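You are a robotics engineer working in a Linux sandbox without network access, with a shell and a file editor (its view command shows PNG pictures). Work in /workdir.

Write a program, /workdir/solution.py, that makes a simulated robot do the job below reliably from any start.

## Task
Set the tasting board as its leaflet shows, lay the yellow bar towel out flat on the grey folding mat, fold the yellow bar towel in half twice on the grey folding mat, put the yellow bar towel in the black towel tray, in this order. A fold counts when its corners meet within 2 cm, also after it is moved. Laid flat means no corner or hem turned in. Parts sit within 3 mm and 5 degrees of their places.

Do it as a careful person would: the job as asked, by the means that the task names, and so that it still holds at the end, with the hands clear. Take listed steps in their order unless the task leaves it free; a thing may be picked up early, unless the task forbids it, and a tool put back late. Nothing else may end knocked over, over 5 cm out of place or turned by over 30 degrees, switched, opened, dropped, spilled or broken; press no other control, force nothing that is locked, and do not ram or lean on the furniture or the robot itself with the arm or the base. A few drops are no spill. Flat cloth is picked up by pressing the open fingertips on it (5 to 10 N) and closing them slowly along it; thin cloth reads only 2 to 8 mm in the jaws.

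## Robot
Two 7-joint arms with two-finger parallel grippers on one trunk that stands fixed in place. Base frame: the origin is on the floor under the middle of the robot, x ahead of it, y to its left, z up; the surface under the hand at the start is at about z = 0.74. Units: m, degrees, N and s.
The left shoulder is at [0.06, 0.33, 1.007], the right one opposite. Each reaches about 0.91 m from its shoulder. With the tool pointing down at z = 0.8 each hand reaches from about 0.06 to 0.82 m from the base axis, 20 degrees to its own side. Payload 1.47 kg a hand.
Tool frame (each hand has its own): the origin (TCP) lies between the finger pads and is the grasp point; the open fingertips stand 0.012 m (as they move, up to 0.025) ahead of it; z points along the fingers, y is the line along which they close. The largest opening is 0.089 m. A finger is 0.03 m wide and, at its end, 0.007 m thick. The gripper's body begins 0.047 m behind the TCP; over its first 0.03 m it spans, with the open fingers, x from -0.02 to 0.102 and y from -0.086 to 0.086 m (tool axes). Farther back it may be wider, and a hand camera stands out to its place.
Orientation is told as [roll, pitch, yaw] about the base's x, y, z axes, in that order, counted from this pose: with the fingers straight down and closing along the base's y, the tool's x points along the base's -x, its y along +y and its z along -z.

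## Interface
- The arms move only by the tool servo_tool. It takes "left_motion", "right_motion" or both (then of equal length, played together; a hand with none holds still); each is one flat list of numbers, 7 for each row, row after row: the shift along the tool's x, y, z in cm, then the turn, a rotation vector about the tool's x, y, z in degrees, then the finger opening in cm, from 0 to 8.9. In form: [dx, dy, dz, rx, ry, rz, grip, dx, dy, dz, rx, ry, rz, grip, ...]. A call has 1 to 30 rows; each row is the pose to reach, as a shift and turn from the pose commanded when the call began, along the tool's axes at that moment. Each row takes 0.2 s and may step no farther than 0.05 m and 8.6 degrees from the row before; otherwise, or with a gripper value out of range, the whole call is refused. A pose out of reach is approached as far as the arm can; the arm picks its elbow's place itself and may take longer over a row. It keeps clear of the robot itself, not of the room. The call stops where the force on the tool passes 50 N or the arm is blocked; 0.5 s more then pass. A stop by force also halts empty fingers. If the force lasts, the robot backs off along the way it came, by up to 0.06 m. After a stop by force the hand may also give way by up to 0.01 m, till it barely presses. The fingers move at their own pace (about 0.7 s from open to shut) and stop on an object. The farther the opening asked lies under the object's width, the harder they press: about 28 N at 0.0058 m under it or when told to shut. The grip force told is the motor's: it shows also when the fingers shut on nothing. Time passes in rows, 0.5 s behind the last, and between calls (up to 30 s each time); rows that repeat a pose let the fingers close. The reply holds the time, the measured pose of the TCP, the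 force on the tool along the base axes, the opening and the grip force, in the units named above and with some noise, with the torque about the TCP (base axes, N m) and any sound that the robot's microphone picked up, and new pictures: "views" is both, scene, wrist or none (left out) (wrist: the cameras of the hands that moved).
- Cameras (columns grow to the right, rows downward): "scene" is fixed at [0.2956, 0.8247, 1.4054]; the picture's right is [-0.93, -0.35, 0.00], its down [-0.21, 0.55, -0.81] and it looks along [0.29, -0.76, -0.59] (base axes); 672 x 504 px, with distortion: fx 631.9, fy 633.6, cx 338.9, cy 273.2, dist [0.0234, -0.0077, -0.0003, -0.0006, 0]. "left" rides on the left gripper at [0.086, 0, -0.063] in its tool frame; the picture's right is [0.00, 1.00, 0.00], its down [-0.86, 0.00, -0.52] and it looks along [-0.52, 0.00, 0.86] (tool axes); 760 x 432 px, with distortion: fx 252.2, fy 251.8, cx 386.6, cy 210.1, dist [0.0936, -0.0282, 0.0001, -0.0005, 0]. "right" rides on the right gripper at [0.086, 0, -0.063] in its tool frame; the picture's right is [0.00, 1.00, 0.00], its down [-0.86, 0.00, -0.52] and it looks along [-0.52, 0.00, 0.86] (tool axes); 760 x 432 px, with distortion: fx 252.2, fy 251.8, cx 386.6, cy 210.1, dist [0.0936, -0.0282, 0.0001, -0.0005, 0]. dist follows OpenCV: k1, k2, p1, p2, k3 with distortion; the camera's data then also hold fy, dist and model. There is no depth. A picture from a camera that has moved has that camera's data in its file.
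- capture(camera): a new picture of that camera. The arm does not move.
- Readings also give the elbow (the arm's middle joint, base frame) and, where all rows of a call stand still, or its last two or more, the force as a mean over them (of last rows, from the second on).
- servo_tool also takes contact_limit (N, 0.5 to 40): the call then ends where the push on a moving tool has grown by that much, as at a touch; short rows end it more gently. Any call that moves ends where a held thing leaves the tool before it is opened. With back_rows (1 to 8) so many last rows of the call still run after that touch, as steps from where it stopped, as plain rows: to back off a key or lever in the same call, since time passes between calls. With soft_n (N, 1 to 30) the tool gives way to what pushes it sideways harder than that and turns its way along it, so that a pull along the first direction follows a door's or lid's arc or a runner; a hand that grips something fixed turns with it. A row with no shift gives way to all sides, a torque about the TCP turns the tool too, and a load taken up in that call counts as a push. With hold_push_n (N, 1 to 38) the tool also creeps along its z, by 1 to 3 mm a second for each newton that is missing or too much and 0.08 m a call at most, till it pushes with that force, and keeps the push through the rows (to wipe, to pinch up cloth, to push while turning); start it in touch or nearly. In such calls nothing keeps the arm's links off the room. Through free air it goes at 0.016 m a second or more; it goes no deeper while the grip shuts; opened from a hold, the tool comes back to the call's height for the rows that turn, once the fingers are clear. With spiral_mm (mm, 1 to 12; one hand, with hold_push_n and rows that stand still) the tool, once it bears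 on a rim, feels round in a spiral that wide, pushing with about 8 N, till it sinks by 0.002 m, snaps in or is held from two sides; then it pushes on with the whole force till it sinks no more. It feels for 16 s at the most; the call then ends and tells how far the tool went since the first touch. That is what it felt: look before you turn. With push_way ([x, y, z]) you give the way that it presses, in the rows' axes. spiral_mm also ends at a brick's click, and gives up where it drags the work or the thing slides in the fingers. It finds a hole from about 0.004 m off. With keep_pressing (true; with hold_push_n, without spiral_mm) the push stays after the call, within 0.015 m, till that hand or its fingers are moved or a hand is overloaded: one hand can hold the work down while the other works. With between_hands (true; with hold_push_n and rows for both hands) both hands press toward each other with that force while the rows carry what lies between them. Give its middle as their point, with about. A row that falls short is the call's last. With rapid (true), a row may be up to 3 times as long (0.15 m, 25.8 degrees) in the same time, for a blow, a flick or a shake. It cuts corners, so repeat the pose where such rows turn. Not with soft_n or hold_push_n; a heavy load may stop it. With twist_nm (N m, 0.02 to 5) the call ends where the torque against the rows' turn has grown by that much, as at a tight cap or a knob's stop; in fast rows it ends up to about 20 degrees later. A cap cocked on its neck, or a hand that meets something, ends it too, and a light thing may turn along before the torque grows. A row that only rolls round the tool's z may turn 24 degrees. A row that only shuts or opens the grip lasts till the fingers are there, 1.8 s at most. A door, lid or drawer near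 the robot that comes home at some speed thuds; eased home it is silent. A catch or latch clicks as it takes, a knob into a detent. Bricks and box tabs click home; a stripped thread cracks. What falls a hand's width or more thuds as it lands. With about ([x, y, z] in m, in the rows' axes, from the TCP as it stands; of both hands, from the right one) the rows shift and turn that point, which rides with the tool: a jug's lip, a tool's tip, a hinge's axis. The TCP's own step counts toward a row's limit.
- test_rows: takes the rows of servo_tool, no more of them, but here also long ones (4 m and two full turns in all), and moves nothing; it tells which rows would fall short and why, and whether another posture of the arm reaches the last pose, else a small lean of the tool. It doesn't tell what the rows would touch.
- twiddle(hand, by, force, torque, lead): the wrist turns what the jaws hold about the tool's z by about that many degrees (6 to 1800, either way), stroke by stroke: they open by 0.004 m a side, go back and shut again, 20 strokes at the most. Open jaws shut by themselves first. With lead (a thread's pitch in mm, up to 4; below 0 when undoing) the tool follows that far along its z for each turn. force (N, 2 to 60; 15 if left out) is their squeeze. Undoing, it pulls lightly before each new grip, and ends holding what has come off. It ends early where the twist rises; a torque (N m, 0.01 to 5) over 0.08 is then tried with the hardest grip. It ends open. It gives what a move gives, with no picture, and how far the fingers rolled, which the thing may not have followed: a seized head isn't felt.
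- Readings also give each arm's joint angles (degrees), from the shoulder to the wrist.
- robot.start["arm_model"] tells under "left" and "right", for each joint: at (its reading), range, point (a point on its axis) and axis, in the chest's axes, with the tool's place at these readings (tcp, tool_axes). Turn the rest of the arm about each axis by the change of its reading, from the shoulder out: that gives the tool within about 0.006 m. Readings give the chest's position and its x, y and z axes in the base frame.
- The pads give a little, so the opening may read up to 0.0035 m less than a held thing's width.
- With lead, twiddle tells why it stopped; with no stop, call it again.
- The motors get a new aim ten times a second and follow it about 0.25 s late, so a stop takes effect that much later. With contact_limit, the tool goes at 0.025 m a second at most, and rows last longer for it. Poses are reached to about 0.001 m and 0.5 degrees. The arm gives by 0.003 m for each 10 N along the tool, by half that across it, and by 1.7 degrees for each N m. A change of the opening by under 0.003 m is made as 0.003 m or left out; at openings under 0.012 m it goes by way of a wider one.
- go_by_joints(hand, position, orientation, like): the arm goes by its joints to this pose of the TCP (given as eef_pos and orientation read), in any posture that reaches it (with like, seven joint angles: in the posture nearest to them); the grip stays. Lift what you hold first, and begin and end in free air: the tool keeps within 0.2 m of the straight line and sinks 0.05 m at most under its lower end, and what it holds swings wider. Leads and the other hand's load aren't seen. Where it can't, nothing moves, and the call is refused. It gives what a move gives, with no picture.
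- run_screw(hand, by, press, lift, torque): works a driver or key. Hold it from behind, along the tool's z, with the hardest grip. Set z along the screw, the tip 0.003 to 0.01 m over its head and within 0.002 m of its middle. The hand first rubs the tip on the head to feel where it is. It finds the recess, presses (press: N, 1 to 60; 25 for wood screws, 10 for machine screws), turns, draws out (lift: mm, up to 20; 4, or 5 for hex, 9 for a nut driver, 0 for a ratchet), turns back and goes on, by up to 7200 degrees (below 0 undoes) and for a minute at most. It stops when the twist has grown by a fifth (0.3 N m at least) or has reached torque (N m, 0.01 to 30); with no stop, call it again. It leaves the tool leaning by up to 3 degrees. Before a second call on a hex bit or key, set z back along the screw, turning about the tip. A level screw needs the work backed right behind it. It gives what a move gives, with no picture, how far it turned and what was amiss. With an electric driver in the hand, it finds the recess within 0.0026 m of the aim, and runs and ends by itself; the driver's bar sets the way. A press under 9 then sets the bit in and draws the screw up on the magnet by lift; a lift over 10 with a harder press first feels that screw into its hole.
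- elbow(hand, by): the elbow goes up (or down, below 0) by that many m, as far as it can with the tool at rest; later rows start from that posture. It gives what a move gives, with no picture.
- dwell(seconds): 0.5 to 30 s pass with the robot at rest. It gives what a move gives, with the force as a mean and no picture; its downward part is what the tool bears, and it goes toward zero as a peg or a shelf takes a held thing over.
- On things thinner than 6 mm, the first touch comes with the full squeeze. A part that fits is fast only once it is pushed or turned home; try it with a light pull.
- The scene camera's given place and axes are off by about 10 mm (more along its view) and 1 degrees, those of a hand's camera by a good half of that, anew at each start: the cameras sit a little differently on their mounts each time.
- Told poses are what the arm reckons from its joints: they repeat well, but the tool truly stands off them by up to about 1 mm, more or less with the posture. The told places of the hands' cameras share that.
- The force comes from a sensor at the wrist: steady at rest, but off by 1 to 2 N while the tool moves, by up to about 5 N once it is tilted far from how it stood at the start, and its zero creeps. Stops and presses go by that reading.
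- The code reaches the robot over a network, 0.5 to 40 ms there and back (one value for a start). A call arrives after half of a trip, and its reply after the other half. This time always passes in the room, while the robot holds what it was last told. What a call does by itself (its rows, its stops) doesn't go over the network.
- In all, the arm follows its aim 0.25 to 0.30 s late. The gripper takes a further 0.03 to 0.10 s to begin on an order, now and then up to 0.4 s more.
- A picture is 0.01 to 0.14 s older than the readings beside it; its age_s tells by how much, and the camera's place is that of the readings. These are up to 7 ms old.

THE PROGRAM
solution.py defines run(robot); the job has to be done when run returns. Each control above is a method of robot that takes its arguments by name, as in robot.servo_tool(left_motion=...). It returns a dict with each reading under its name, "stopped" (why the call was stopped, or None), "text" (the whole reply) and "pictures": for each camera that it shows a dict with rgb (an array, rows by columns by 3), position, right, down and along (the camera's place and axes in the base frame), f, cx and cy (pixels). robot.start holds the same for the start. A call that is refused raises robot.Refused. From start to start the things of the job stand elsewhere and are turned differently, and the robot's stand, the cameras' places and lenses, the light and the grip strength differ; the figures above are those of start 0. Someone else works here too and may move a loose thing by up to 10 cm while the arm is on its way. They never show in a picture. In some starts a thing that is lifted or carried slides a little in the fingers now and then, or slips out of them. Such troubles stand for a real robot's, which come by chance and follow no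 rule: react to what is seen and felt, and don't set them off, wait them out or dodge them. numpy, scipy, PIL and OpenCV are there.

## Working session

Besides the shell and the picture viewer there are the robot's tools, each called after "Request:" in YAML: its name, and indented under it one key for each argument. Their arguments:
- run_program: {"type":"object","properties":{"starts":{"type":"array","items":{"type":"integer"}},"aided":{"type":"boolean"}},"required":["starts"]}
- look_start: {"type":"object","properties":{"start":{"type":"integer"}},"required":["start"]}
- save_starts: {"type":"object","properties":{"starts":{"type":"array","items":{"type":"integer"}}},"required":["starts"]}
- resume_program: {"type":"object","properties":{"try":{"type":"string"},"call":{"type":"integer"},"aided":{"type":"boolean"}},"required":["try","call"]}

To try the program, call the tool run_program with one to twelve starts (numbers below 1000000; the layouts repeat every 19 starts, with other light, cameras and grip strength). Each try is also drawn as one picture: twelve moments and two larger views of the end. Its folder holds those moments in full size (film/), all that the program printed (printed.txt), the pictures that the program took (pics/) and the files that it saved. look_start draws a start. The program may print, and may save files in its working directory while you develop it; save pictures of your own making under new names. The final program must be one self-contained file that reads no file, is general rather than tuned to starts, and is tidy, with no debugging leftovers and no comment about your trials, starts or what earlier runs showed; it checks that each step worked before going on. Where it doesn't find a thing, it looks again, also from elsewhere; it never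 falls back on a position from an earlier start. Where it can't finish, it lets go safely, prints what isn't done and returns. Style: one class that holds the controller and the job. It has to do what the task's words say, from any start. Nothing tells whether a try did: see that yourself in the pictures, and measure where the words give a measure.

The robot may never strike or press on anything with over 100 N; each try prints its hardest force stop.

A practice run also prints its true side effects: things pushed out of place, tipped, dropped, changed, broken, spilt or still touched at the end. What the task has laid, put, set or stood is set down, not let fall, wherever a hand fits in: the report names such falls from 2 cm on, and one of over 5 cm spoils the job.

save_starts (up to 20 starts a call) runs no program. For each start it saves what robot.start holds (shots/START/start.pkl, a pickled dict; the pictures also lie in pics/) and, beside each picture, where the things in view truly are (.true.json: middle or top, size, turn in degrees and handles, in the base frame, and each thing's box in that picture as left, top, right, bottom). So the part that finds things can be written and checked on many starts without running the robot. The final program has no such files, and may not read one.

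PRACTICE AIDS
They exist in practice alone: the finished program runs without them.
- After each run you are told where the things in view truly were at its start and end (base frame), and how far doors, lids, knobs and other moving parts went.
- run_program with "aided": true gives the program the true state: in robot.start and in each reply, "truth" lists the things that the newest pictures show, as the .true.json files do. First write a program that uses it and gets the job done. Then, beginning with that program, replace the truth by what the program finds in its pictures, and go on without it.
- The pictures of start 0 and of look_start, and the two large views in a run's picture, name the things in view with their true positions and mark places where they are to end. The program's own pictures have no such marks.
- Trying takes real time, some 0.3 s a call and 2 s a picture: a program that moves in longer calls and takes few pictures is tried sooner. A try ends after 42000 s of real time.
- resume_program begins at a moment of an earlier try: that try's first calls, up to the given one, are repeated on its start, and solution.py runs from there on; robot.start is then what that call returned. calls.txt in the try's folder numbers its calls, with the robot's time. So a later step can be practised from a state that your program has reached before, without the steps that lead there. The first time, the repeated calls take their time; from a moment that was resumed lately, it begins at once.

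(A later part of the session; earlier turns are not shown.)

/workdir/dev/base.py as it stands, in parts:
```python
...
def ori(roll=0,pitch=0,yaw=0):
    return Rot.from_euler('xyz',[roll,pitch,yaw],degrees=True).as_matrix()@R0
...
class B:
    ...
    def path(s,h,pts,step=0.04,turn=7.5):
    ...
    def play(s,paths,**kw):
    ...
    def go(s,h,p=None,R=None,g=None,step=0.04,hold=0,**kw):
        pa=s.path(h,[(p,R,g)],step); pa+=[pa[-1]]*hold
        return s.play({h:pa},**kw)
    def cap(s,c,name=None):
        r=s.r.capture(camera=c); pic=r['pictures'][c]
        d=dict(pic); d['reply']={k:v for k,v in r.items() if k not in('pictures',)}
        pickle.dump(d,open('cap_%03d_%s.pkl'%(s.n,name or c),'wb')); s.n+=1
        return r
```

Request:
run_program:
  starts: [0]
  aided: true

```text
start 0: the program ran to its end; ended at 20 s after 18 calls; force stops 0; side effects: none; picture: runs/002_start0/film.png
truly, at the start (base frame, m): tasting board middle [0.52, 0.165, 0.752], turned -94.0 degrees; orange tasting cup middle [0.397, 0.114, 0.766], turned 87.0 degrees; orange name sign middle [0.336, 0.132, 0.78], turned -95.0 degrees; green tasting cup middle [0.402, 0.278, 0.766], turned 32.0 degrees; green name sign middle [0.297, 0.345, 0.78], turned 101.0 degrees; purple tasting cup middle [0.405, 0.195, 0.766], turned 90.0 degrees; purple name sign middle [0.54, 0.342, 0.78], turned 102.0 degrees; cocoa shaker middle [0.329, 0.018, 0.769], turned 163.0 degrees; yellow bar towel middle [0.714, -0.174, 0.745], its own corners [[0.669, 0.013, 0.741], [0.736, -0.127, 0.743], [0.731, -0.258, 0.744], [0.666, -0.054, 0.742]], 44% lying open; grey folding mat top [0.47, -0.25, 0.74], turned 90.0 degrees; black towel tray inside top [0.72, 0.205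, 0.744], turned 90.0 degrees; black towel tray middle [0.72, 0.205, 0.752], turned -90.0 degrees
truly, at the end (base frame, m): tasting board middle [0.52, 0.165, 0.752], turned -94.0 degrees; orange tasting cup middle [0.397, 0.114, 0.766], turned 87.0 degrees; orange name sign middle [0.336, 0.132, 0.78], turned -95.0 degrees; green tasting cup middle [0.402, 0.278, 0.766], turned 32.0 degrees; green name sign middle [0.297, 0.345, 0.78], turned 101.0 degrees; purple tasting cup middle [0.405, 0.195, 0.766], turned 90.0 degrees; purple name sign middle [0.54, 0.342, 0.78], turned 102.0 degrees; cocoa shaker middle [0.329, 0.018, 0.769], turned 163.0 degrees; yellow bar towel middle [0.714, -0.174, 0.745], its own corners [[0.669, 0.013, 0.741], [0.736, -0.127, 0.743], [0.731, -0.258, 0.744], [0.666, -0.054, 0.742]], 44% lying open; grey folding mat top [0.47, -0.25, 0.74], turned 90.0 degrees; black towel tray inside top [0.72, 0.205, 0.744], turned 90.0 degrees; black towel tray middle [0.72, 0.205, 0.752], turned -90.0 degrees
': 0, 'foot_top_z': [0.74, 0.798]}, {'name': 'yellow bar towel', 'centre': [0.714, -0.174, 0.745], 'corners': [[0.627, -0.159, 0.748], [0.74, -0.352, 0.744], [0.847, -0.102, 0.749], [0.669, 0.013, 0.741]], 'top_z': 0.765, 'own_corners': [[0.669, 0.013, 0.741], [0.736, -0.127, 0.743], [0.731, -0.258, 0.744], [0.666, -0.054, 0.742]], 'lies_open': 0.44}, {'name': 'grey folding mat', 'top': [0.47, -0.25, 0.74], 'size': [0.49, 0.34], 'yaw': 90.0}, {'name': 'black towel tray inside', 'top': [0.72, 0.205, 0.744], 'size': [0.26, 0.19], 'yaw': 90.0}, {'name': 'black towel tray', 'centre': [0.72, 0.205, 0.752], 'size': [0.27, 0.2, 0.025], 'yaw': -90.0, 'tilt': 0, 'foot_top_z': [0.74, 0.765]}]
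left t 1.6 pos [0.4695, 0.1652, 0.8797] [0.0, 0.2, 0.2] err 0.0006 F [-0.2, 0.0, 0.1] w 0.0888 0.0 real 1.0
time_s: 1.6
left_eef_pos: [0.4695, 0.1652, 0.8797]
left_orientation: [0.0, 0.2, 0.2]
left_force: [-0.2, 0.0, 0.1]
left_ft_torque: [-0.01, -0.02, 0.0]
left_width: 0.0888
left_grasp_force: 0.0
left_joint angles: [38.4, 1.6, -16.6, 130.5, 0.7, 48.2, -158.4]
left_elbow: [0.1151, 0.3052, 1.298]
right_eef_pos: [0.4294, -0.1742, 1.0017]
right_orientation: [-0.1, -0.1, 0.0]
right_force: [0.4, -0.1, 0.0]
right_ft_torque: [0.01, 0.07, 0.0]
right_width: 0.0888
right_grasp_force: 0.1
right_joint angles: [82.3, -24.7, -51.3, 125.4, -20.3, 71.7, -139.6]
right_elbow: [0.0879, -0.428, 1.2869]
left joints allow a turn about the tool's z of: [10.0, -330.0]
chest position: [0.0, -0.0002, 1.007]
chest axes: [[1.0, 0.0, 0.0], [0.0, 1.0, 0.0], [0.0, 0.0, 1.0]]
taken
dict_keys(['stopped', 'text', 'taken', 'truth', 'pictures'])
left t 3.1 pos [0.4993, 0.1649, 0.8798] [0.0, 24.9, 0.1] err 0.0007 F [-0.4, 0.0, 0.1] w 0.0888 0.0 real 0.9
left t 4.8 pos [0.3296, 0.1643, 0.8999] [0.1, -0.3, 0.1] err 0.0008 F [0.2, 0.0, 0.0] w 0.0888 0.0 real 1.0
left t 7.7 pos [0.5206, 0.2007, 0.9005] [0.2, -0.1, 90.3] err 0.0010 F [0.1, -0.1, 0.2] w 0.0888 0.0 real 1.9
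left t 11.0 pos [0.7203, 0.1998, 0.92] [0.0, -30.1, -0.1] err 0.0004 F [0.6, -0.1, 0.3] w 0.0888 0.1 real 1.9
left t 13.3 pos [0.4496, 0.2499, 1.0004] [-0.1, 0.0, -0.1] err 0.0006 F [0.2, 0.0, 0.2] w 0.0888 0.0 real 1.4
right t 16.0 pos [0.6599, -0.1303, 0.9016] [-0.1, 0.0, 0.0] err 0.0016 F [0.1, -0.1, -0.2] w 0.0888 0.0 real 1.8
right t 17.4 pos [0.6589, -0.1306, 0.9] [-0.1, 17.8, -0.2] err 0.0013 F [0.3, -0.2, -0.3] w 0.0888 0.2 real 0.9
right t 19.7 pos [0.6008, -0.1303, 0.848] [0.1, -2.2, -0.1] err 0.0022 F [0.3, 0.0, -0.1] w 0.0888 0.0 real 1.4
```

```bash
cd /workdir; ls -R runs | head -60; head -c 600 runs/002_start0/printed.txt; cat runs/002_start0/calls.txt; python3 -c "
import pickle,glob
for f in sorted(glob.glob('runs/002_start0/**/cap*.pkl',recursive=True)):
    d=pickle.load(open(f,'rb')); print(f,d['position'],d['along'])
"
```

```text
runs:
002_start0

runs/002_start0:
calls.txt
cap_000_left.pkl
cap_001_left.pkl
cap_002_left.pkl
cap_003_left.pkl
cap_004_left.pkl
cap_005_right.pkl
cap_006_right.pkl
cap_007_right.pkl
cap_008_scene.pkl
film
film.png
pics
printed.txt
solution.py

runs/002_start0/film:
00_0s.png
01_0s.png
02_8s.png
03_8s.png
04_13s.png
05_13s.png
06_20s.png
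07_20s.png
08_20s.png
09_20s.png
10_20s.png
11_20s.png

runs/002_start0/pics:
000_left.json
000_left.png
000_right.json
000_right.png
000_scene.json
000_scene.png
002_left.json
002_left.png
004_left.json
004_left.png
006_left.json
006_left.png
009_left.json
009_left.png
011_left.json
011_left.png
015_right.json
015_right.png
017_right.json
017_right.png
020_right.json
020_right.png
021_scene.json
021_scene.png
/workdir/runs/002_start0 ['Refused', 'start']
[{'name': 'tasting board', 'centre': [0.52, 0.165, 0.752], 'size': [0.255, 0.105, 0.024], 'yaw': -94.0, 'tilt': 0, 'foot_top_z': [0.74, 0.764]}, {'name': 'orange tasting cup', 'centre': [0.397, 0.114, 0.766], 'size': [0.052, 0.051, 0.052], 'yaw': 87.0, 'tilt': 0, 'foot_top_z': [0.74, 0.792]}, {'name': 'orange name sign', 'centre': [0.336, 0.132, 0.78], 'size': [0.05, 0.016, 0.08], 'yaw': -95.0, 'tilt': 0, 'foot_top_z': [0.74, 0.82]}, {'name': 'green tasting cup', 'centre': [0.402, 0.278, 0.766], 'size': [0.052, 0.051, 0.052], 'yaw': 32.0, 'tilt': 01 1.6 s servo_tool
2 1.6 s capture
3 3.1 s servo_tool
4 3.1 s capture
5 4.8 s servo_tool
6 4.8 s capture
7 7.7 s servo_tool
8 7.7 s capture
9 11.0 s servo_tool
10 11.0 s capture
11 13.3 s servo_tool
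12 16.0 s servo_tool
13 16.0 s capture
14 17.4 s servo_tool
15 17.4 s capture
16 19.7 s servo_tool
17 19.7 s capture
18 19.7 s capture
runs/002_start0/cap_000_left.pkl [0.3835 0.1641 0.9434] [ 0.5142  0.0036 -0.8577]
runs/002_start0/cap_001_left.pkl [0.4478 0.1638 0.9736] [ 0.1097  0.0022 -0.994 ]
runs/002_start0/cap_002_left.pkl [0.2433 0.1634 0.963 ] [ 0.5217  0.0042 -0.8531]
runs/002_start0/cap_003_left.pkl [0.5206 0.1136 0.9636] [-0.0052  0.5194 -0.8545]
runs/002_start0/cap_004_left.pkl [0.6137 0.1997 0.9317] [ 8.768e-01  6.000e-04 -4.808e-01]
runs/002_start0/cap_005_right.pkl [ 0.5743 -0.13    0.964 ] [ 0.5178  0.     -0.8555]
runs/002_start0/cap_006_right.pkl [ 0.5965 -0.1304  0.9858] [ 2.311e-01 -3.000e-04 -9.729e-01]
runs/002_start0/cap_007_right.pkl [ 0.5125 -0.1302  0.9068] [ 0.55    0.0029 -0.8351]
runs/002_start0/cap_008_scene.pkl [0.2956 0.8247 1.4054] [ 0.2868 -0.7557 -0.5888]
```

```bash
cd /workdir; cat > tmp/show.py <<'E'
import sys,cv2,numpy as np,pickle
# usage: show.py out cols scale files...
out,cols,sc=sys.argv[1],int(sys.argv[2]),float(sys.argv[3]); ims=[]
for f in sys.argv[4:]:
    crop=None
    if ':' in f: f,c=f.split(':'); crop=list(map(int,c.split(',')))
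    im=pickle.load(open(f,'rb'))['rgb'][:,:,::-1].copy() if f.endswith('pkl') else cv2.imread(f)
    if crop: im=im[crop[1]:crop[3],crop[0]:crop[2]]
    im=cv2.resize(im,None,fx=sc,fy=sc,interpolation=cv2.INTER_CUBIC if sc>1 else cv2.INTER_AREA)
    cv2.putText(im,f.split('/')[-1][:-4],(4,16),0,0.5,(0,0,255),1); ims.append(im)
H=max(i.shape[0] for i in ims);W=max(i.shape[1] for i in ims)
rows=(len(ims)+cols-1)//cols; o=np.zeros((rows*H,cols*W,3),np.uint8)
for k,i in enumerate(ims): o[k//cols*H:k//cols*H+i.shape[0],k%cols*W:k%cols*W+i.shape[1]]=i
cv2.imwrite(out,o)
E
R=runs/002_start0; python3 tmp/show.py tmp/a.png 2 1.3 $R/cap_000* $R/cap_001* $R/cap_002* $R/cap_003* $R/cap_004* $R/cap_006*
```

```text
(no output)
```

View /workdir/tmp/a.png

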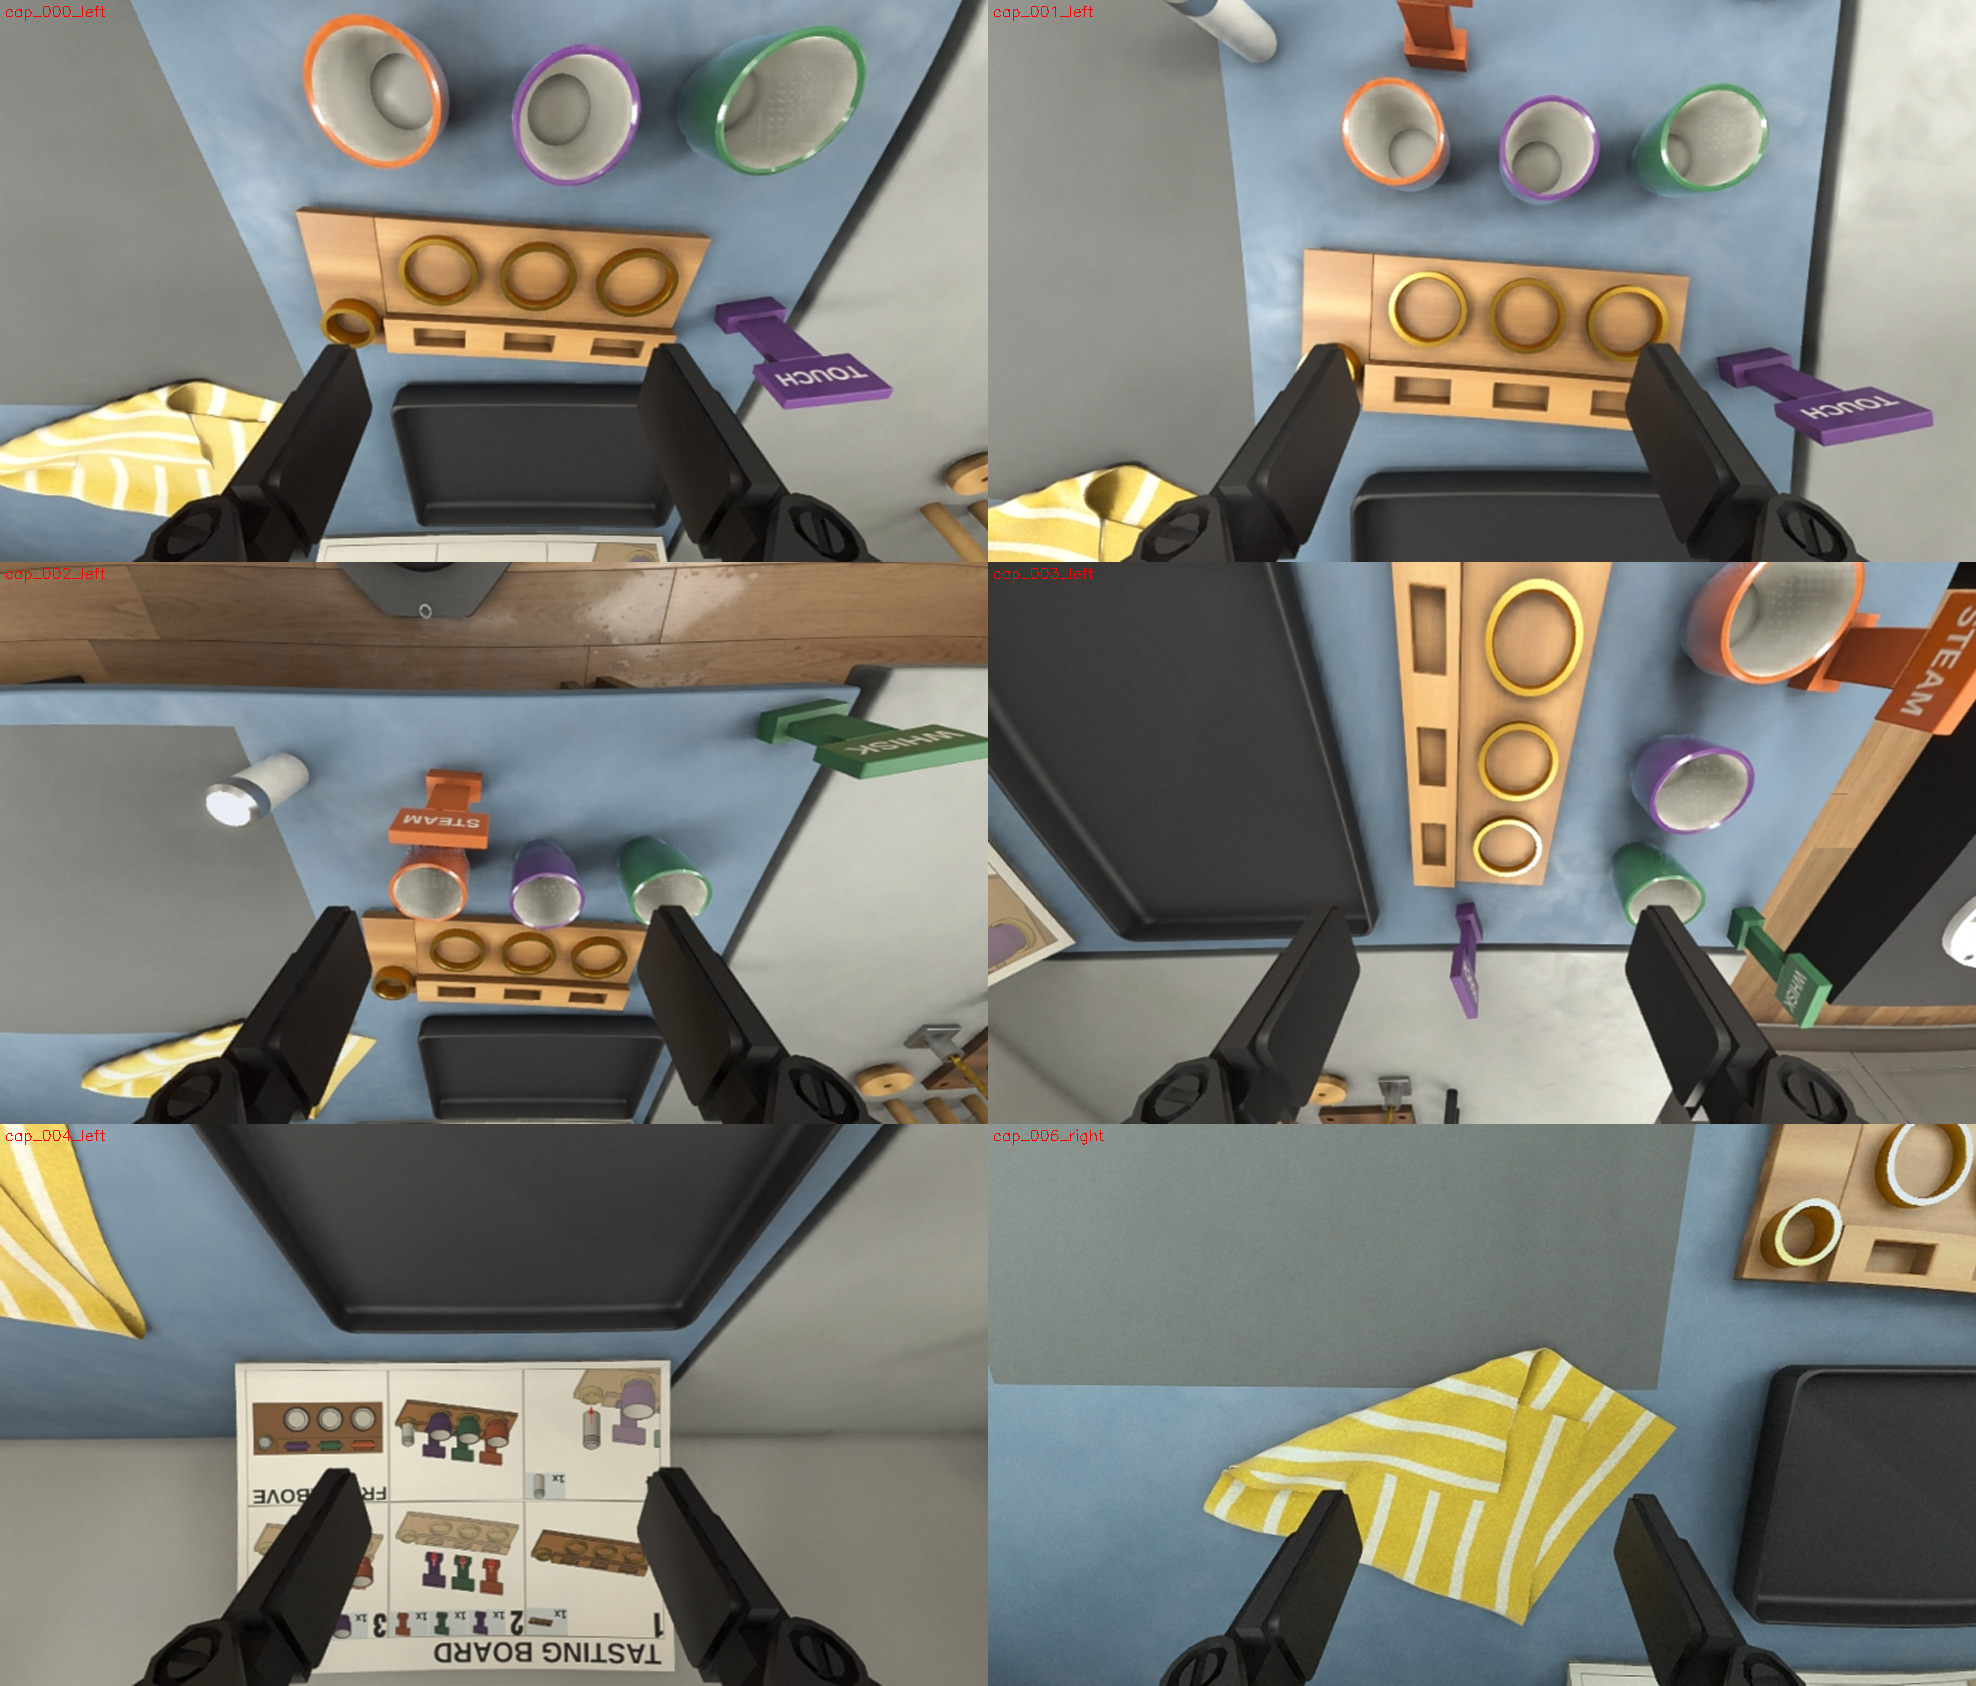

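```bash
cd /workdir; cat > dev/vis.py <<'E'
import numpy as np, cv2, pickle
def load(f): return pickle.load(open(f,'rb'))
def proj(c,P):
    P=np.asarray(P,float); d=P-np.array(c['position'])
    x=d@np.array(c['right']); y=d@np.array(c['down']); z=d@np.array(c['along'])
    z=np.maximum(z,1e-4); x=x/z; y=y/z; k1,k2,p1,p2,k3=c['dist']; r2=np.minimum(x*x+y*y,3.2); k=1+k1*r2+k2*r2*r2
    return np.stack([c['f']*(x*k+2*p1*x*y+p2*(r2+2*x*x))+c['cx'],c['fy']*(y*k+p1*(r2+2*y*y)+2*p2*x*y)+c['cy']],-1)
def top(c,x0,x1,y0,y1,z,res=0.001):
    xs=np.arange(x1,x0,-res); ys=np.arange(y1,y0,-res)
    X,Y=np.meshgrid(xs,ys,indexing='ij'); uv=proj(c,np.stack([X,Y,np.full_like(X,z)],-1)).astype(np.float32)
    return cv2.remap(c['rgb'],uv[...,0],uv[...,1],cv2.INTER_CUBIC)
def grid(im,x0,x1,y0,y1,res,st=0.05):
    im=im.copy()
    for x in np.arange(np.ceil(x0/st)*st,x1,st):
        r=int(round((x1-x)/res)); cv2.line(im,(0,r),(12,r),(255,0,0),1); cv2.putText(im,'%.2f'%x,(14,r+4),0,0.4,(255,0,0),1)
        for y in np.arange(np.ceil(y0/st)*st,y1,st): cv2.drawMarker(im,(int(round((y1-y)/res)),r),(255,0,0),0,5)
    for y in np.arange(np.ceil(y0/st)*st,y1,st):
        q=int(round((y1-y)/res)); cv2.putText(im,'%.2f'%y,(q-16,12),0,0.4,(255,0,0),1)
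    return im
E
cat > tmp/t1.py <<'E'
import sys; sys.path.insert(0,'dev')
from vis import *
ims=[]
box=(0.58,0.88,-0.38,0.05); res=0.00045
for f in ['005_right','006_right','007_right','008_scene']:
    c=load(f'runs/002_start0/cap_{f}.pkl'); im=grid(top(c,*box,0.743,res),*box,res)
    for p in [[0.669, 0.013, 0.741], [0.736, -0.127, 0.743], [0.731, -0.258, 0.744], [0.666, -0.054, 0.742]]:
        cv2.circle(im,(int((box[3]-p[1])/res),int((box[1]-p[0])/res)),6,(0,0,255),1)
    ims.append(im)
cv2.imwrite('tmp/a.png',np.vstack([np.hstack(ims[:2]),np.hstack(ims[2:])])[:,:,::-1])
E
python3 tmp/t1.py
```

```text
(no output)
```

View /workdir/tmp/a.png

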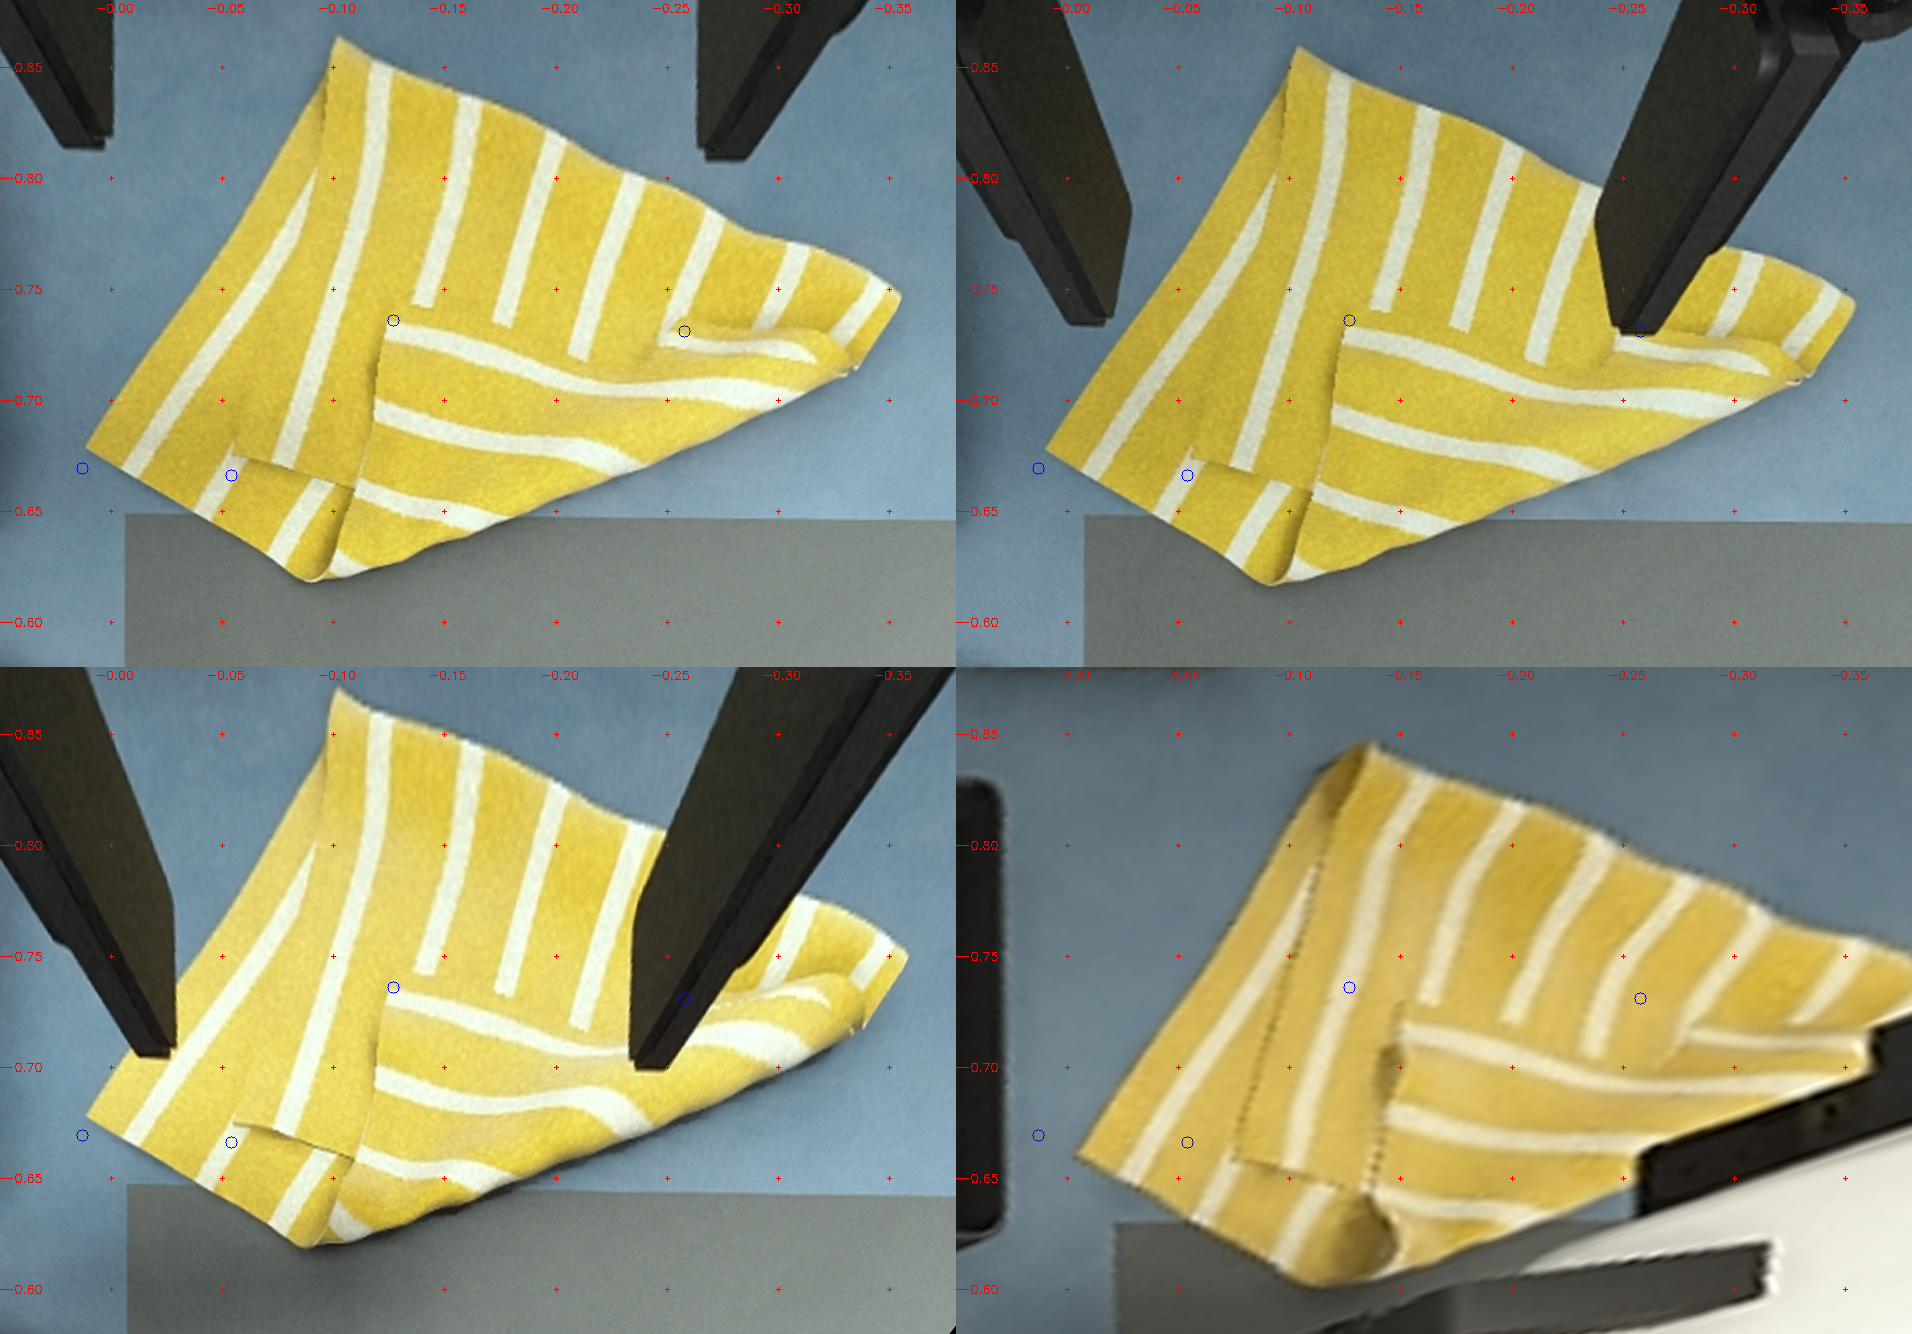

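```bash
cd /workdir; cat >> dev/base.py <<'E'
    def truth(s,name='yellow bar towel',r=None):
        for t in (r or s.last).get('truth',[]):
            if t['name']==name: return t
    def tw(s,c='scene',name=None):
        r=s.cap(c,name); t=s.truth(r=r)
        if t: print('  TOWEL',t['own_corners'],'top',t['top_z'],'open',t['lies_open'],{k:v for k,v in t.items() if k not in('name','own_corners','top_z','lies_open','corners','box')})
        return t
    def pinch(s,h,xy,R,w=3.0,f=7,z=0.775,n=8):
        s.go(h,[xy[0],xy[1],z+0.05],R,w)
        s.go(h,[xy[0],xy[1],z])
        s.go(h,[xy[0],xy[1],0.75],step=0.004,contact_limit=2.0)
        p,Q=s.cmd[h]
        rows=[(p,Q,w)]*3+[(p,Q,w*(1-i/n)) for i in range(1,n+1)]+[(p,Q,0)]*3
        return s.play({h:rows},hold_push_n=f)
E
cat > solution.py <<'E'
import sys; sys.path.insert(0,'/workdir/dev')
from base import *
def run(robot):
    b=B(robot)
    for w in [8.9,7,5,4,3,2,1.2,0]:
        b.go('right',[0.45,-0.25,0.78],ori(),w,hold=3)
        r=b.go('right',[0.45,-0.25,0.74],step=0.002,contact_limit=3)
        r=b.go('right',hold=3)
        print('W',w,r['right_eef_pos'],r['right_force'])
    print(r['text'])
    b.go('right',[0.45,-0.25,0.95],g=8.9)
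    t=b.tw(); A=np.array(t['own_corners'][0])
    b.pinch('left',A[:2]+[0.005,-0.025],ori(0,0,15))
    b.tw(); b.tw('left')
    b.go('left',b.cmd['left'][0]+[0,0,0.06],step=0.02); b.tw(); b.tw('left')
    b.go('left',[0.62,-0.1,1.0],step=0.03); b.tw()
    b.go('left',[0.58,-0.12,1.3],step=0.03,hold=5); b.tw(); b.tw('left'); b.tw('right')
E
```

```text
(no output)
```

Request:
run_program:
  starts: [0]
  aided: true

```text
start 0: the program ran to its end; ended at 62 s after 41 calls; force stops 0; side effects: none; picture: runs/003_start0/film.png
truly, at the start (base frame, m): tasting board middle [0.52, 0.165, 0.752], turned -94.0 degrees; orange tasting cup middle [0.397, 0.114, 0.766], turned 87.0 degrees; orange name sign middle [0.336, 0.132, 0.78], turned -95.0 degrees; green tasting cup middle [0.402, 0.278, 0.766], turned 32.0 degrees; green name sign middle [0.297, 0.345, 0.78], turned 101.0 degrees; purple tasting cup middle [0.405, 0.195, 0.766], turned 90.0 degrees; purple name sign middle [0.54, 0.342, 0.78], turned 102.0 degrees; cocoa shaker middle [0.329, 0.018, 0.769], turned 163.0 degrees; yellow bar towel middle [0.714, -0.174, 0.745], its own corners [[0.669, 0.013, 0.741], [0.736, -0.127, 0.743], [0.731, -0.258, 0.744], [0.666, -0.054, 0.742]], 44% lying open; grey folding mat top [0.47, -0.25, 0.74], turned 90.0 degrees; black towel tray inside top [0.72, 0.205, 0.744], turned 90.0 degrees; black towel tray middle [0.72, 0.205, 0.752], turned -90.0 degrees
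truly, at the end (base frame, m): tasting board middle [0.52, 0.165, 0.752], turned -94.0 degrees; orange tasting cup middle [0.397, 0.114, 0.766], turned 87.0 degrees; orange name sign middle [0.336, 0.132, 0.78], turned -95.0 degrees; green tasting cup middle [0.402, 0.278, 0.766], turned 32.0 degrees; green name sign middle [0.297, 0.345, 0.78], turned 101.0 degrees; purple tasting cup middle [0.405, 0.195, 0.766], turned 90.0 degrees; purple name sign middle [0.54, 0.342, 0.78], turned 102.0 degrees; cocoa shaker middle [0.329, 0.018, 0.769], turned 163.0 degrees; yellow bar towel middle [0.713, -0.169, 0.744], its own corners [[0.67, 0.019, 0.741], [0.736, -0.123, 0.743], [0.729, -0.254, 0.744], [0.667, -0.048, 0.742]], 44% lying open; grey folding mat top [0.47, -0.25, 0.74], turned 90.0 degrees; black towel tray inside top [0.72, 0.205, 0.744], turned 90.0 degrees; black towel tray middle [0.72, 0.205, 0.752], turned -90.0 degrees; leaflet middle [0.984, 0.15, 0.873], turned -90.0 degrees; orange t-shirt middle [0.46, -0.655, 0.749], its own corners (two of the hem, then the upper outer ends) [[0.488, -0.639, 0.748], [0.566, -0.561, 0.755], [0.54, -0.879, 0.741], [0.561, -0.588, 0.748]], the middle of its top edge [0.584, -0.624, 0.742], 46% lying open
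0, 1.0, 0.0], [0.0, 0.0, 1.0]]
right t 46.0 pos [0.4499, -0.2511, 0.95] [0.1, 0.1, 0.0] err 0.0011 F [0.2, -0.8, 0.0] w 0.0888 0.0 real 1.0
  TOWEL [[0.669, 0.013, 0.741], [0.736, -0.127, 0.743], [0.731, -0.258, 0.744], [0.666, -0.054, 0.742]] top 0.765 open 0.44 {'centre': [0.714, -0.174, 0.745]}
left t 49.5 pos [0.6743, -0.0116, 0.827] [0.0, -0.2, 14.9] err 0.0021 F [0.3, 0.2, 0.1] w 0.03 0.2 real 2.1
left t 51.2 pos [0.6748, -0.012, 0.7756] [0.0, -0.2, 14.9] err 0.0010 F [0.0, 0.0, 0.1] w 0.03 0.1 real 1.0
STOP stopped in row 5 (left hand): the force on the tool changed by as much as was asked; the commanded pose now lies on the row's line, as far along as the tool got
left t 52.7 pos [0.6746, -0.0123, 0.7666] [0.0, -0.2, 14.9] err 0.0000 F [0.1, 0.0, 1.0] w 0.03 0.1 real 3.0
left t 57.8 pos [0.6758, -0.0123, 0.7658] [-0.3, -0.2, 15.1] err 0.0000 F [-1.0, 0.5, 7.3] w 0.0 22.5 real 14.4
  TOWEL [[0.676, -0.006, 0.74], [0.736, -0.123, 0.743], [0.729, -0.254, 0.744], [0.668, -0.048, 0.742]] top 0.765 open 0.43 {'centre': [0.713, -0.169, 0.744]}
  TOWEL [[0.676, -0.006, 0.74], [0.736, -0.123, 0.743], [0.729, -0.254, 0.744], [0.668, -0.048, 0.742]] top 0.765 open 0.43 {'centre': [0.713, -0.169, 0.744]}
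left t 59.2 pos [0.6747, -0.0118, 0.82] [-0.1, -0.1, 15.1] err 0.0059 F [0.0, -0.1, -0.1] w 0.0 22.7 real 2.8
  TOWEL [[0.67, 0.019, 0.741], [0.736, -0.123, 0.743], [0.729, -0.254, 0.744], [0.667, -0.048, 0.742]] top 0.765 open 0.44 {'centre': [0.713, -0.169, 0.744]}
  TOWEL [[0.67, 0.019, 0.741], [0.736, -0.123, 0.743], [0.729, -0.254, 0.744], [0.667, -0.048, 0.742]] top 0.765 open 0.44 {'centre': [0.713, -0.169, 0.744]}
left t 61.0 pos [0.6383, -0.0685, 0.9319] [-0.1, 0.0, 15.0] err 0.0772 F [0.1, -0.2, 0.2] w 0.0 23.0 real 1.2
  TOWEL [[0.67, 0.019, 0.741], [0.736, -0.123, 0.743], [0.729, -0.254, 0.744], [0.667, -0.048, 0.742]] top 0.765 open 0.44 {'centre': [0.713, -0.169, 0.744]}
left t 61.8 pos [0.6355, -0.0672, 0.9396] [-0.1, -0.1, 15.1] err 0.3685 F [0.2, -0.1, -0.1] w 0.0 22.5 real 0.6
  TOWEL [[0.67, 0.019, 0.741], [0.736, -0.123, 0.743], [0.729, -0.254, 0.744], [0.667, -0.048, 0.742]] top 0.765 open 0.44 {'centre': [0.713, -0.169, 0.744]}
  TOWEL [[0.67, 0.019, 0.741], [0.736, -0.123, 0.743], [0.729, -0.254, 0.744], [0.667, -0.048, 0.742]] top 0.765 open 0.44 {'centre': [0.713, -0.169, 0.744]}
  TOWEL [[0.67, 0.019, 0.741], [0.736, -0.123, 0.743], [0.729, -0.254, 0.744], [0.667, -0.048, 0.742]] top 0.765 open 0.44 {'centre': [0.713, -0.169, 0.744]}
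```

```bash
cd /workdir; R=$(ls -d runs/* | tail -1); echo $R; grep -v '^right t' $R/printed.txt; python3 tmp/show.py tmp/a.png 3 0.9 $R/cap_*
```

```text
runs/003_start0
STOP stopped in row 16 (right hand): the force on the tool changed by as much as was asked; the commanded pose now lies on the row's line, as far along as the tool got
W 8.9 [0.4499, -0.25, 0.7525] [0.3, -0.3, -0.5]
STOP stopped in row 13 (right hand): the force on the tool changed by as much as was asked; the commanded pose now lies on the row's line, as far along as the tool got
W 7 [0.45, -0.2496, 0.759] [0.4, 0.0, 0.3]
STOP stopped in row 10 (right hand): the force on the tool changed by as much as was asked; the commanded pose now lies on the row's line, as far along as the tool got
W 5 [0.4499, -0.2502, 0.7633] [0.2, 0.0, 0.2]
STOP stopped in row 10 (right hand): the force on the tool changed by as much as was asked; the commanded pose now lies on the row's line, as far along as the tool got
W 4 [0.4499, -0.2497, 0.7646] [0.2, -0.2, 0.2]
STOP stopped in row 10 (right hand): the force on the tool changed by as much as was asked; the commanded pose now lies on the row's line, as far along as the tool got
W 3 [0.4498, -0.2502, 0.7654] [0.4, -0.3, -0.2]
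STOP stopped in row 9 (right hand): the force on the tool changed by as much as was asked; the commanded pose now lies on the row's line, as far along as the tool got
W 2 [0.4505, -0.2506, 0.7655] [0.1, -0.3, 0.3]
STOP stopped in row 9 (right hand): the force on the tool changed by as much as was asked; the commanded pose now lies on the row's line, as far along as the tool got
W 1.2 [0.45, -0.2498, 0.7655] [0.4, 0.0, -0.2]
STOP stopped in row 10 (right hand): the force on the tool changed by as much as was asked; the commanded pose now lies on the row's line, as far along as the tool got
W 0 [0.45, -0.2502, 0.7645] [0.2, 0.2, 0.3]
time_s: 44.3
left_eef_pos: [0.4115, 0.2113, 1.0651]
left_orientation: [-0.1, 0.1, 0.1]
left_force: [0.3, 0.0, 0.0]
left_mean force: [0.24, -0.11, -0.03]
left_ft_torque: [0.0, 0.05, -0.02]
left_width: 0.0888
left_grasp_force: 0.1
left_joint angles: [37.5, -21.9, -15.4, 121.6, -5.7, 79.7, -155.7]
left_elbow: [0.0192, 0.3789, 1.298]
right_eef_pos: [0.45, -0.2502, 0.7645]
right_orientation: [-0.1, 0.0, 0.0]
right_force: [0.2, 0.2, 0.3]
right_mean force: [0.33, 0.24, 0.41]
right_ft_torque: [-0.01, 0.02, 0.0]
right_width: 0.0
right_grasp_force: 22.6
right_joint angles: [125.6, -24.0, -117.9, 141.6, -40.8, 33.5, -138.8]
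right_elbow: [0.1802, -0.418, 1.2649]
right joints allow a turn about the tool's z of: [340.0, -50.0]
chest position: [0.0, -0.0002, 1.007]
chest axes: [[1.0, 0.0, 0.0], [0.0, 1.0, 0.0], [0.0, 0.0, 1.0]]
  TOWEL [[0.669, 0.013, 0.741], [0.736, -0.127, 0.743], [0.731, -0.258, 0.744], [0.666, -0.054, 0.742]] top 0.765 open 0.44 {'centre': [0.714, -0.174, 0.745]}
left t 49.5 pos [0.6743, -0.0116, 0.827] [0.0, -0.2, 14.9] err 0.0021 F [0.3, 0.2, 0.1] w 0.03 0.2 real 2.1
left t 51.2 pos [0.6748, -0.012, 0.7756] [0.0, -0.2, 14.9] err 0.0010 F [0.0, 0.0, 0.1] w 0.03 0.1 real 1.0
STOP stopped in row 5 (left hand): the force on the tool changed by as much as was asked; the commanded pose now lies on the row's line, as far along as the tool got
left t 52.7 pos [0.6746, -0.0123, 0.7666] [0.0, -0.2, 14.9] err 0.0000 F [0.1, 0.0, 1.0] w 0.03 0.1 real 3.0
left t 57.8 pos [0.6758, -0.0123, 0.7658] [-0.3, -0.2, 15.1] err 0.0000 F [-1.0, 0.5, 7.3] w 0.0 22.5 real 14.4
  TOWEL [[0.676, -0.006, 0.74], [0.736, -0.123, 0.743], [0.729, -0.254, 0.744], [0.668, -0.048, 0.742]] top 0.765 open 0.43 {'centre': [0.713, -0.169, 0.744]}
  TOWEL [[0.676, -0.006, 0.74], [0.736, -0.123, 0.743], [0.729, -0.254, 0.744], [0.668, -0.048, 0.742]] top 0.765 open 0.43 {'centre': [0.713, -0.169, 0.744]}
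left t 59.2 pos [0.6747, -0.0118, 0.82] [-0.1, -0.1, 15.1] err 0.0059 F [0.0, -0.1, -0.1] w 0.0 22.7 real 2.8
  TOWEL [[0.67, 0.019, 0.741], [0.736, -0.123, 0.743], [0.729, -0.254, 0.744], [0.667, -0.048, 0.742]] top 0.765 open 0.44 {'centre': [0.713, -0.169, 0.744]}
  TOWEL [[0.67, 0.019, 0.741], [0.736, -0.123, 0.743], [0.729, -0.254, 0.744], [0.667, -0.048, 0.742]] top 0.765 open 0.44 {'centre': [0.713, -0.169, 0.744]}
left t 61.0 pos [0.6383, -0.0685, 0.9319] [-0.1, 0.0, 15.0] err 0.0772 F [0.1, -0.2, 0.2] w 0.0 23.0 real 1.2
  TOWEL [[0.67, 0.019, 0.741], [0.736, -0.123, 0.743], [0.729, -0.254, 0.744], [0.667, -0.048, 0.742]] top 0.765 open 0.44 {'centre': [0.713, -0.169, 0.744]}
left t 61.8 pos [0.6355, -0.0672, 0.9396] [-0.1, -0.1, 15.1] err 0.3685 F [0.2, -0.1, -0.1] w 0.0 22.5 real 0.6
  TOWEL [[0.67, 0.019, 0.741], [0.736, -0.123, 0.743], [0.729, -0.254, 0.744], [0.667, -0.048, 0.742]] top 0.765 open 0.44 {'centre': [0.713, -0.169, 0.744]}
  TOWEL [[0.67, 0.019, 0.741], [0.736, -0.123, 0.743], [0.729, -0.254, 0.744], [0.667, -0.048, 0.742]] top 0.765 open 0.44 {'centre': [0.713, -0.169, 0.744]}
  TOWEL [[0.67, 0.019, 0.741], [0.736, -0.123, 0.743], [0.729, -0.254, 0.744], [0.667, -0.048, 0.742]] top 0.765 open 0.44 {'centre': [0.713, -0.169, 0.744]}
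```

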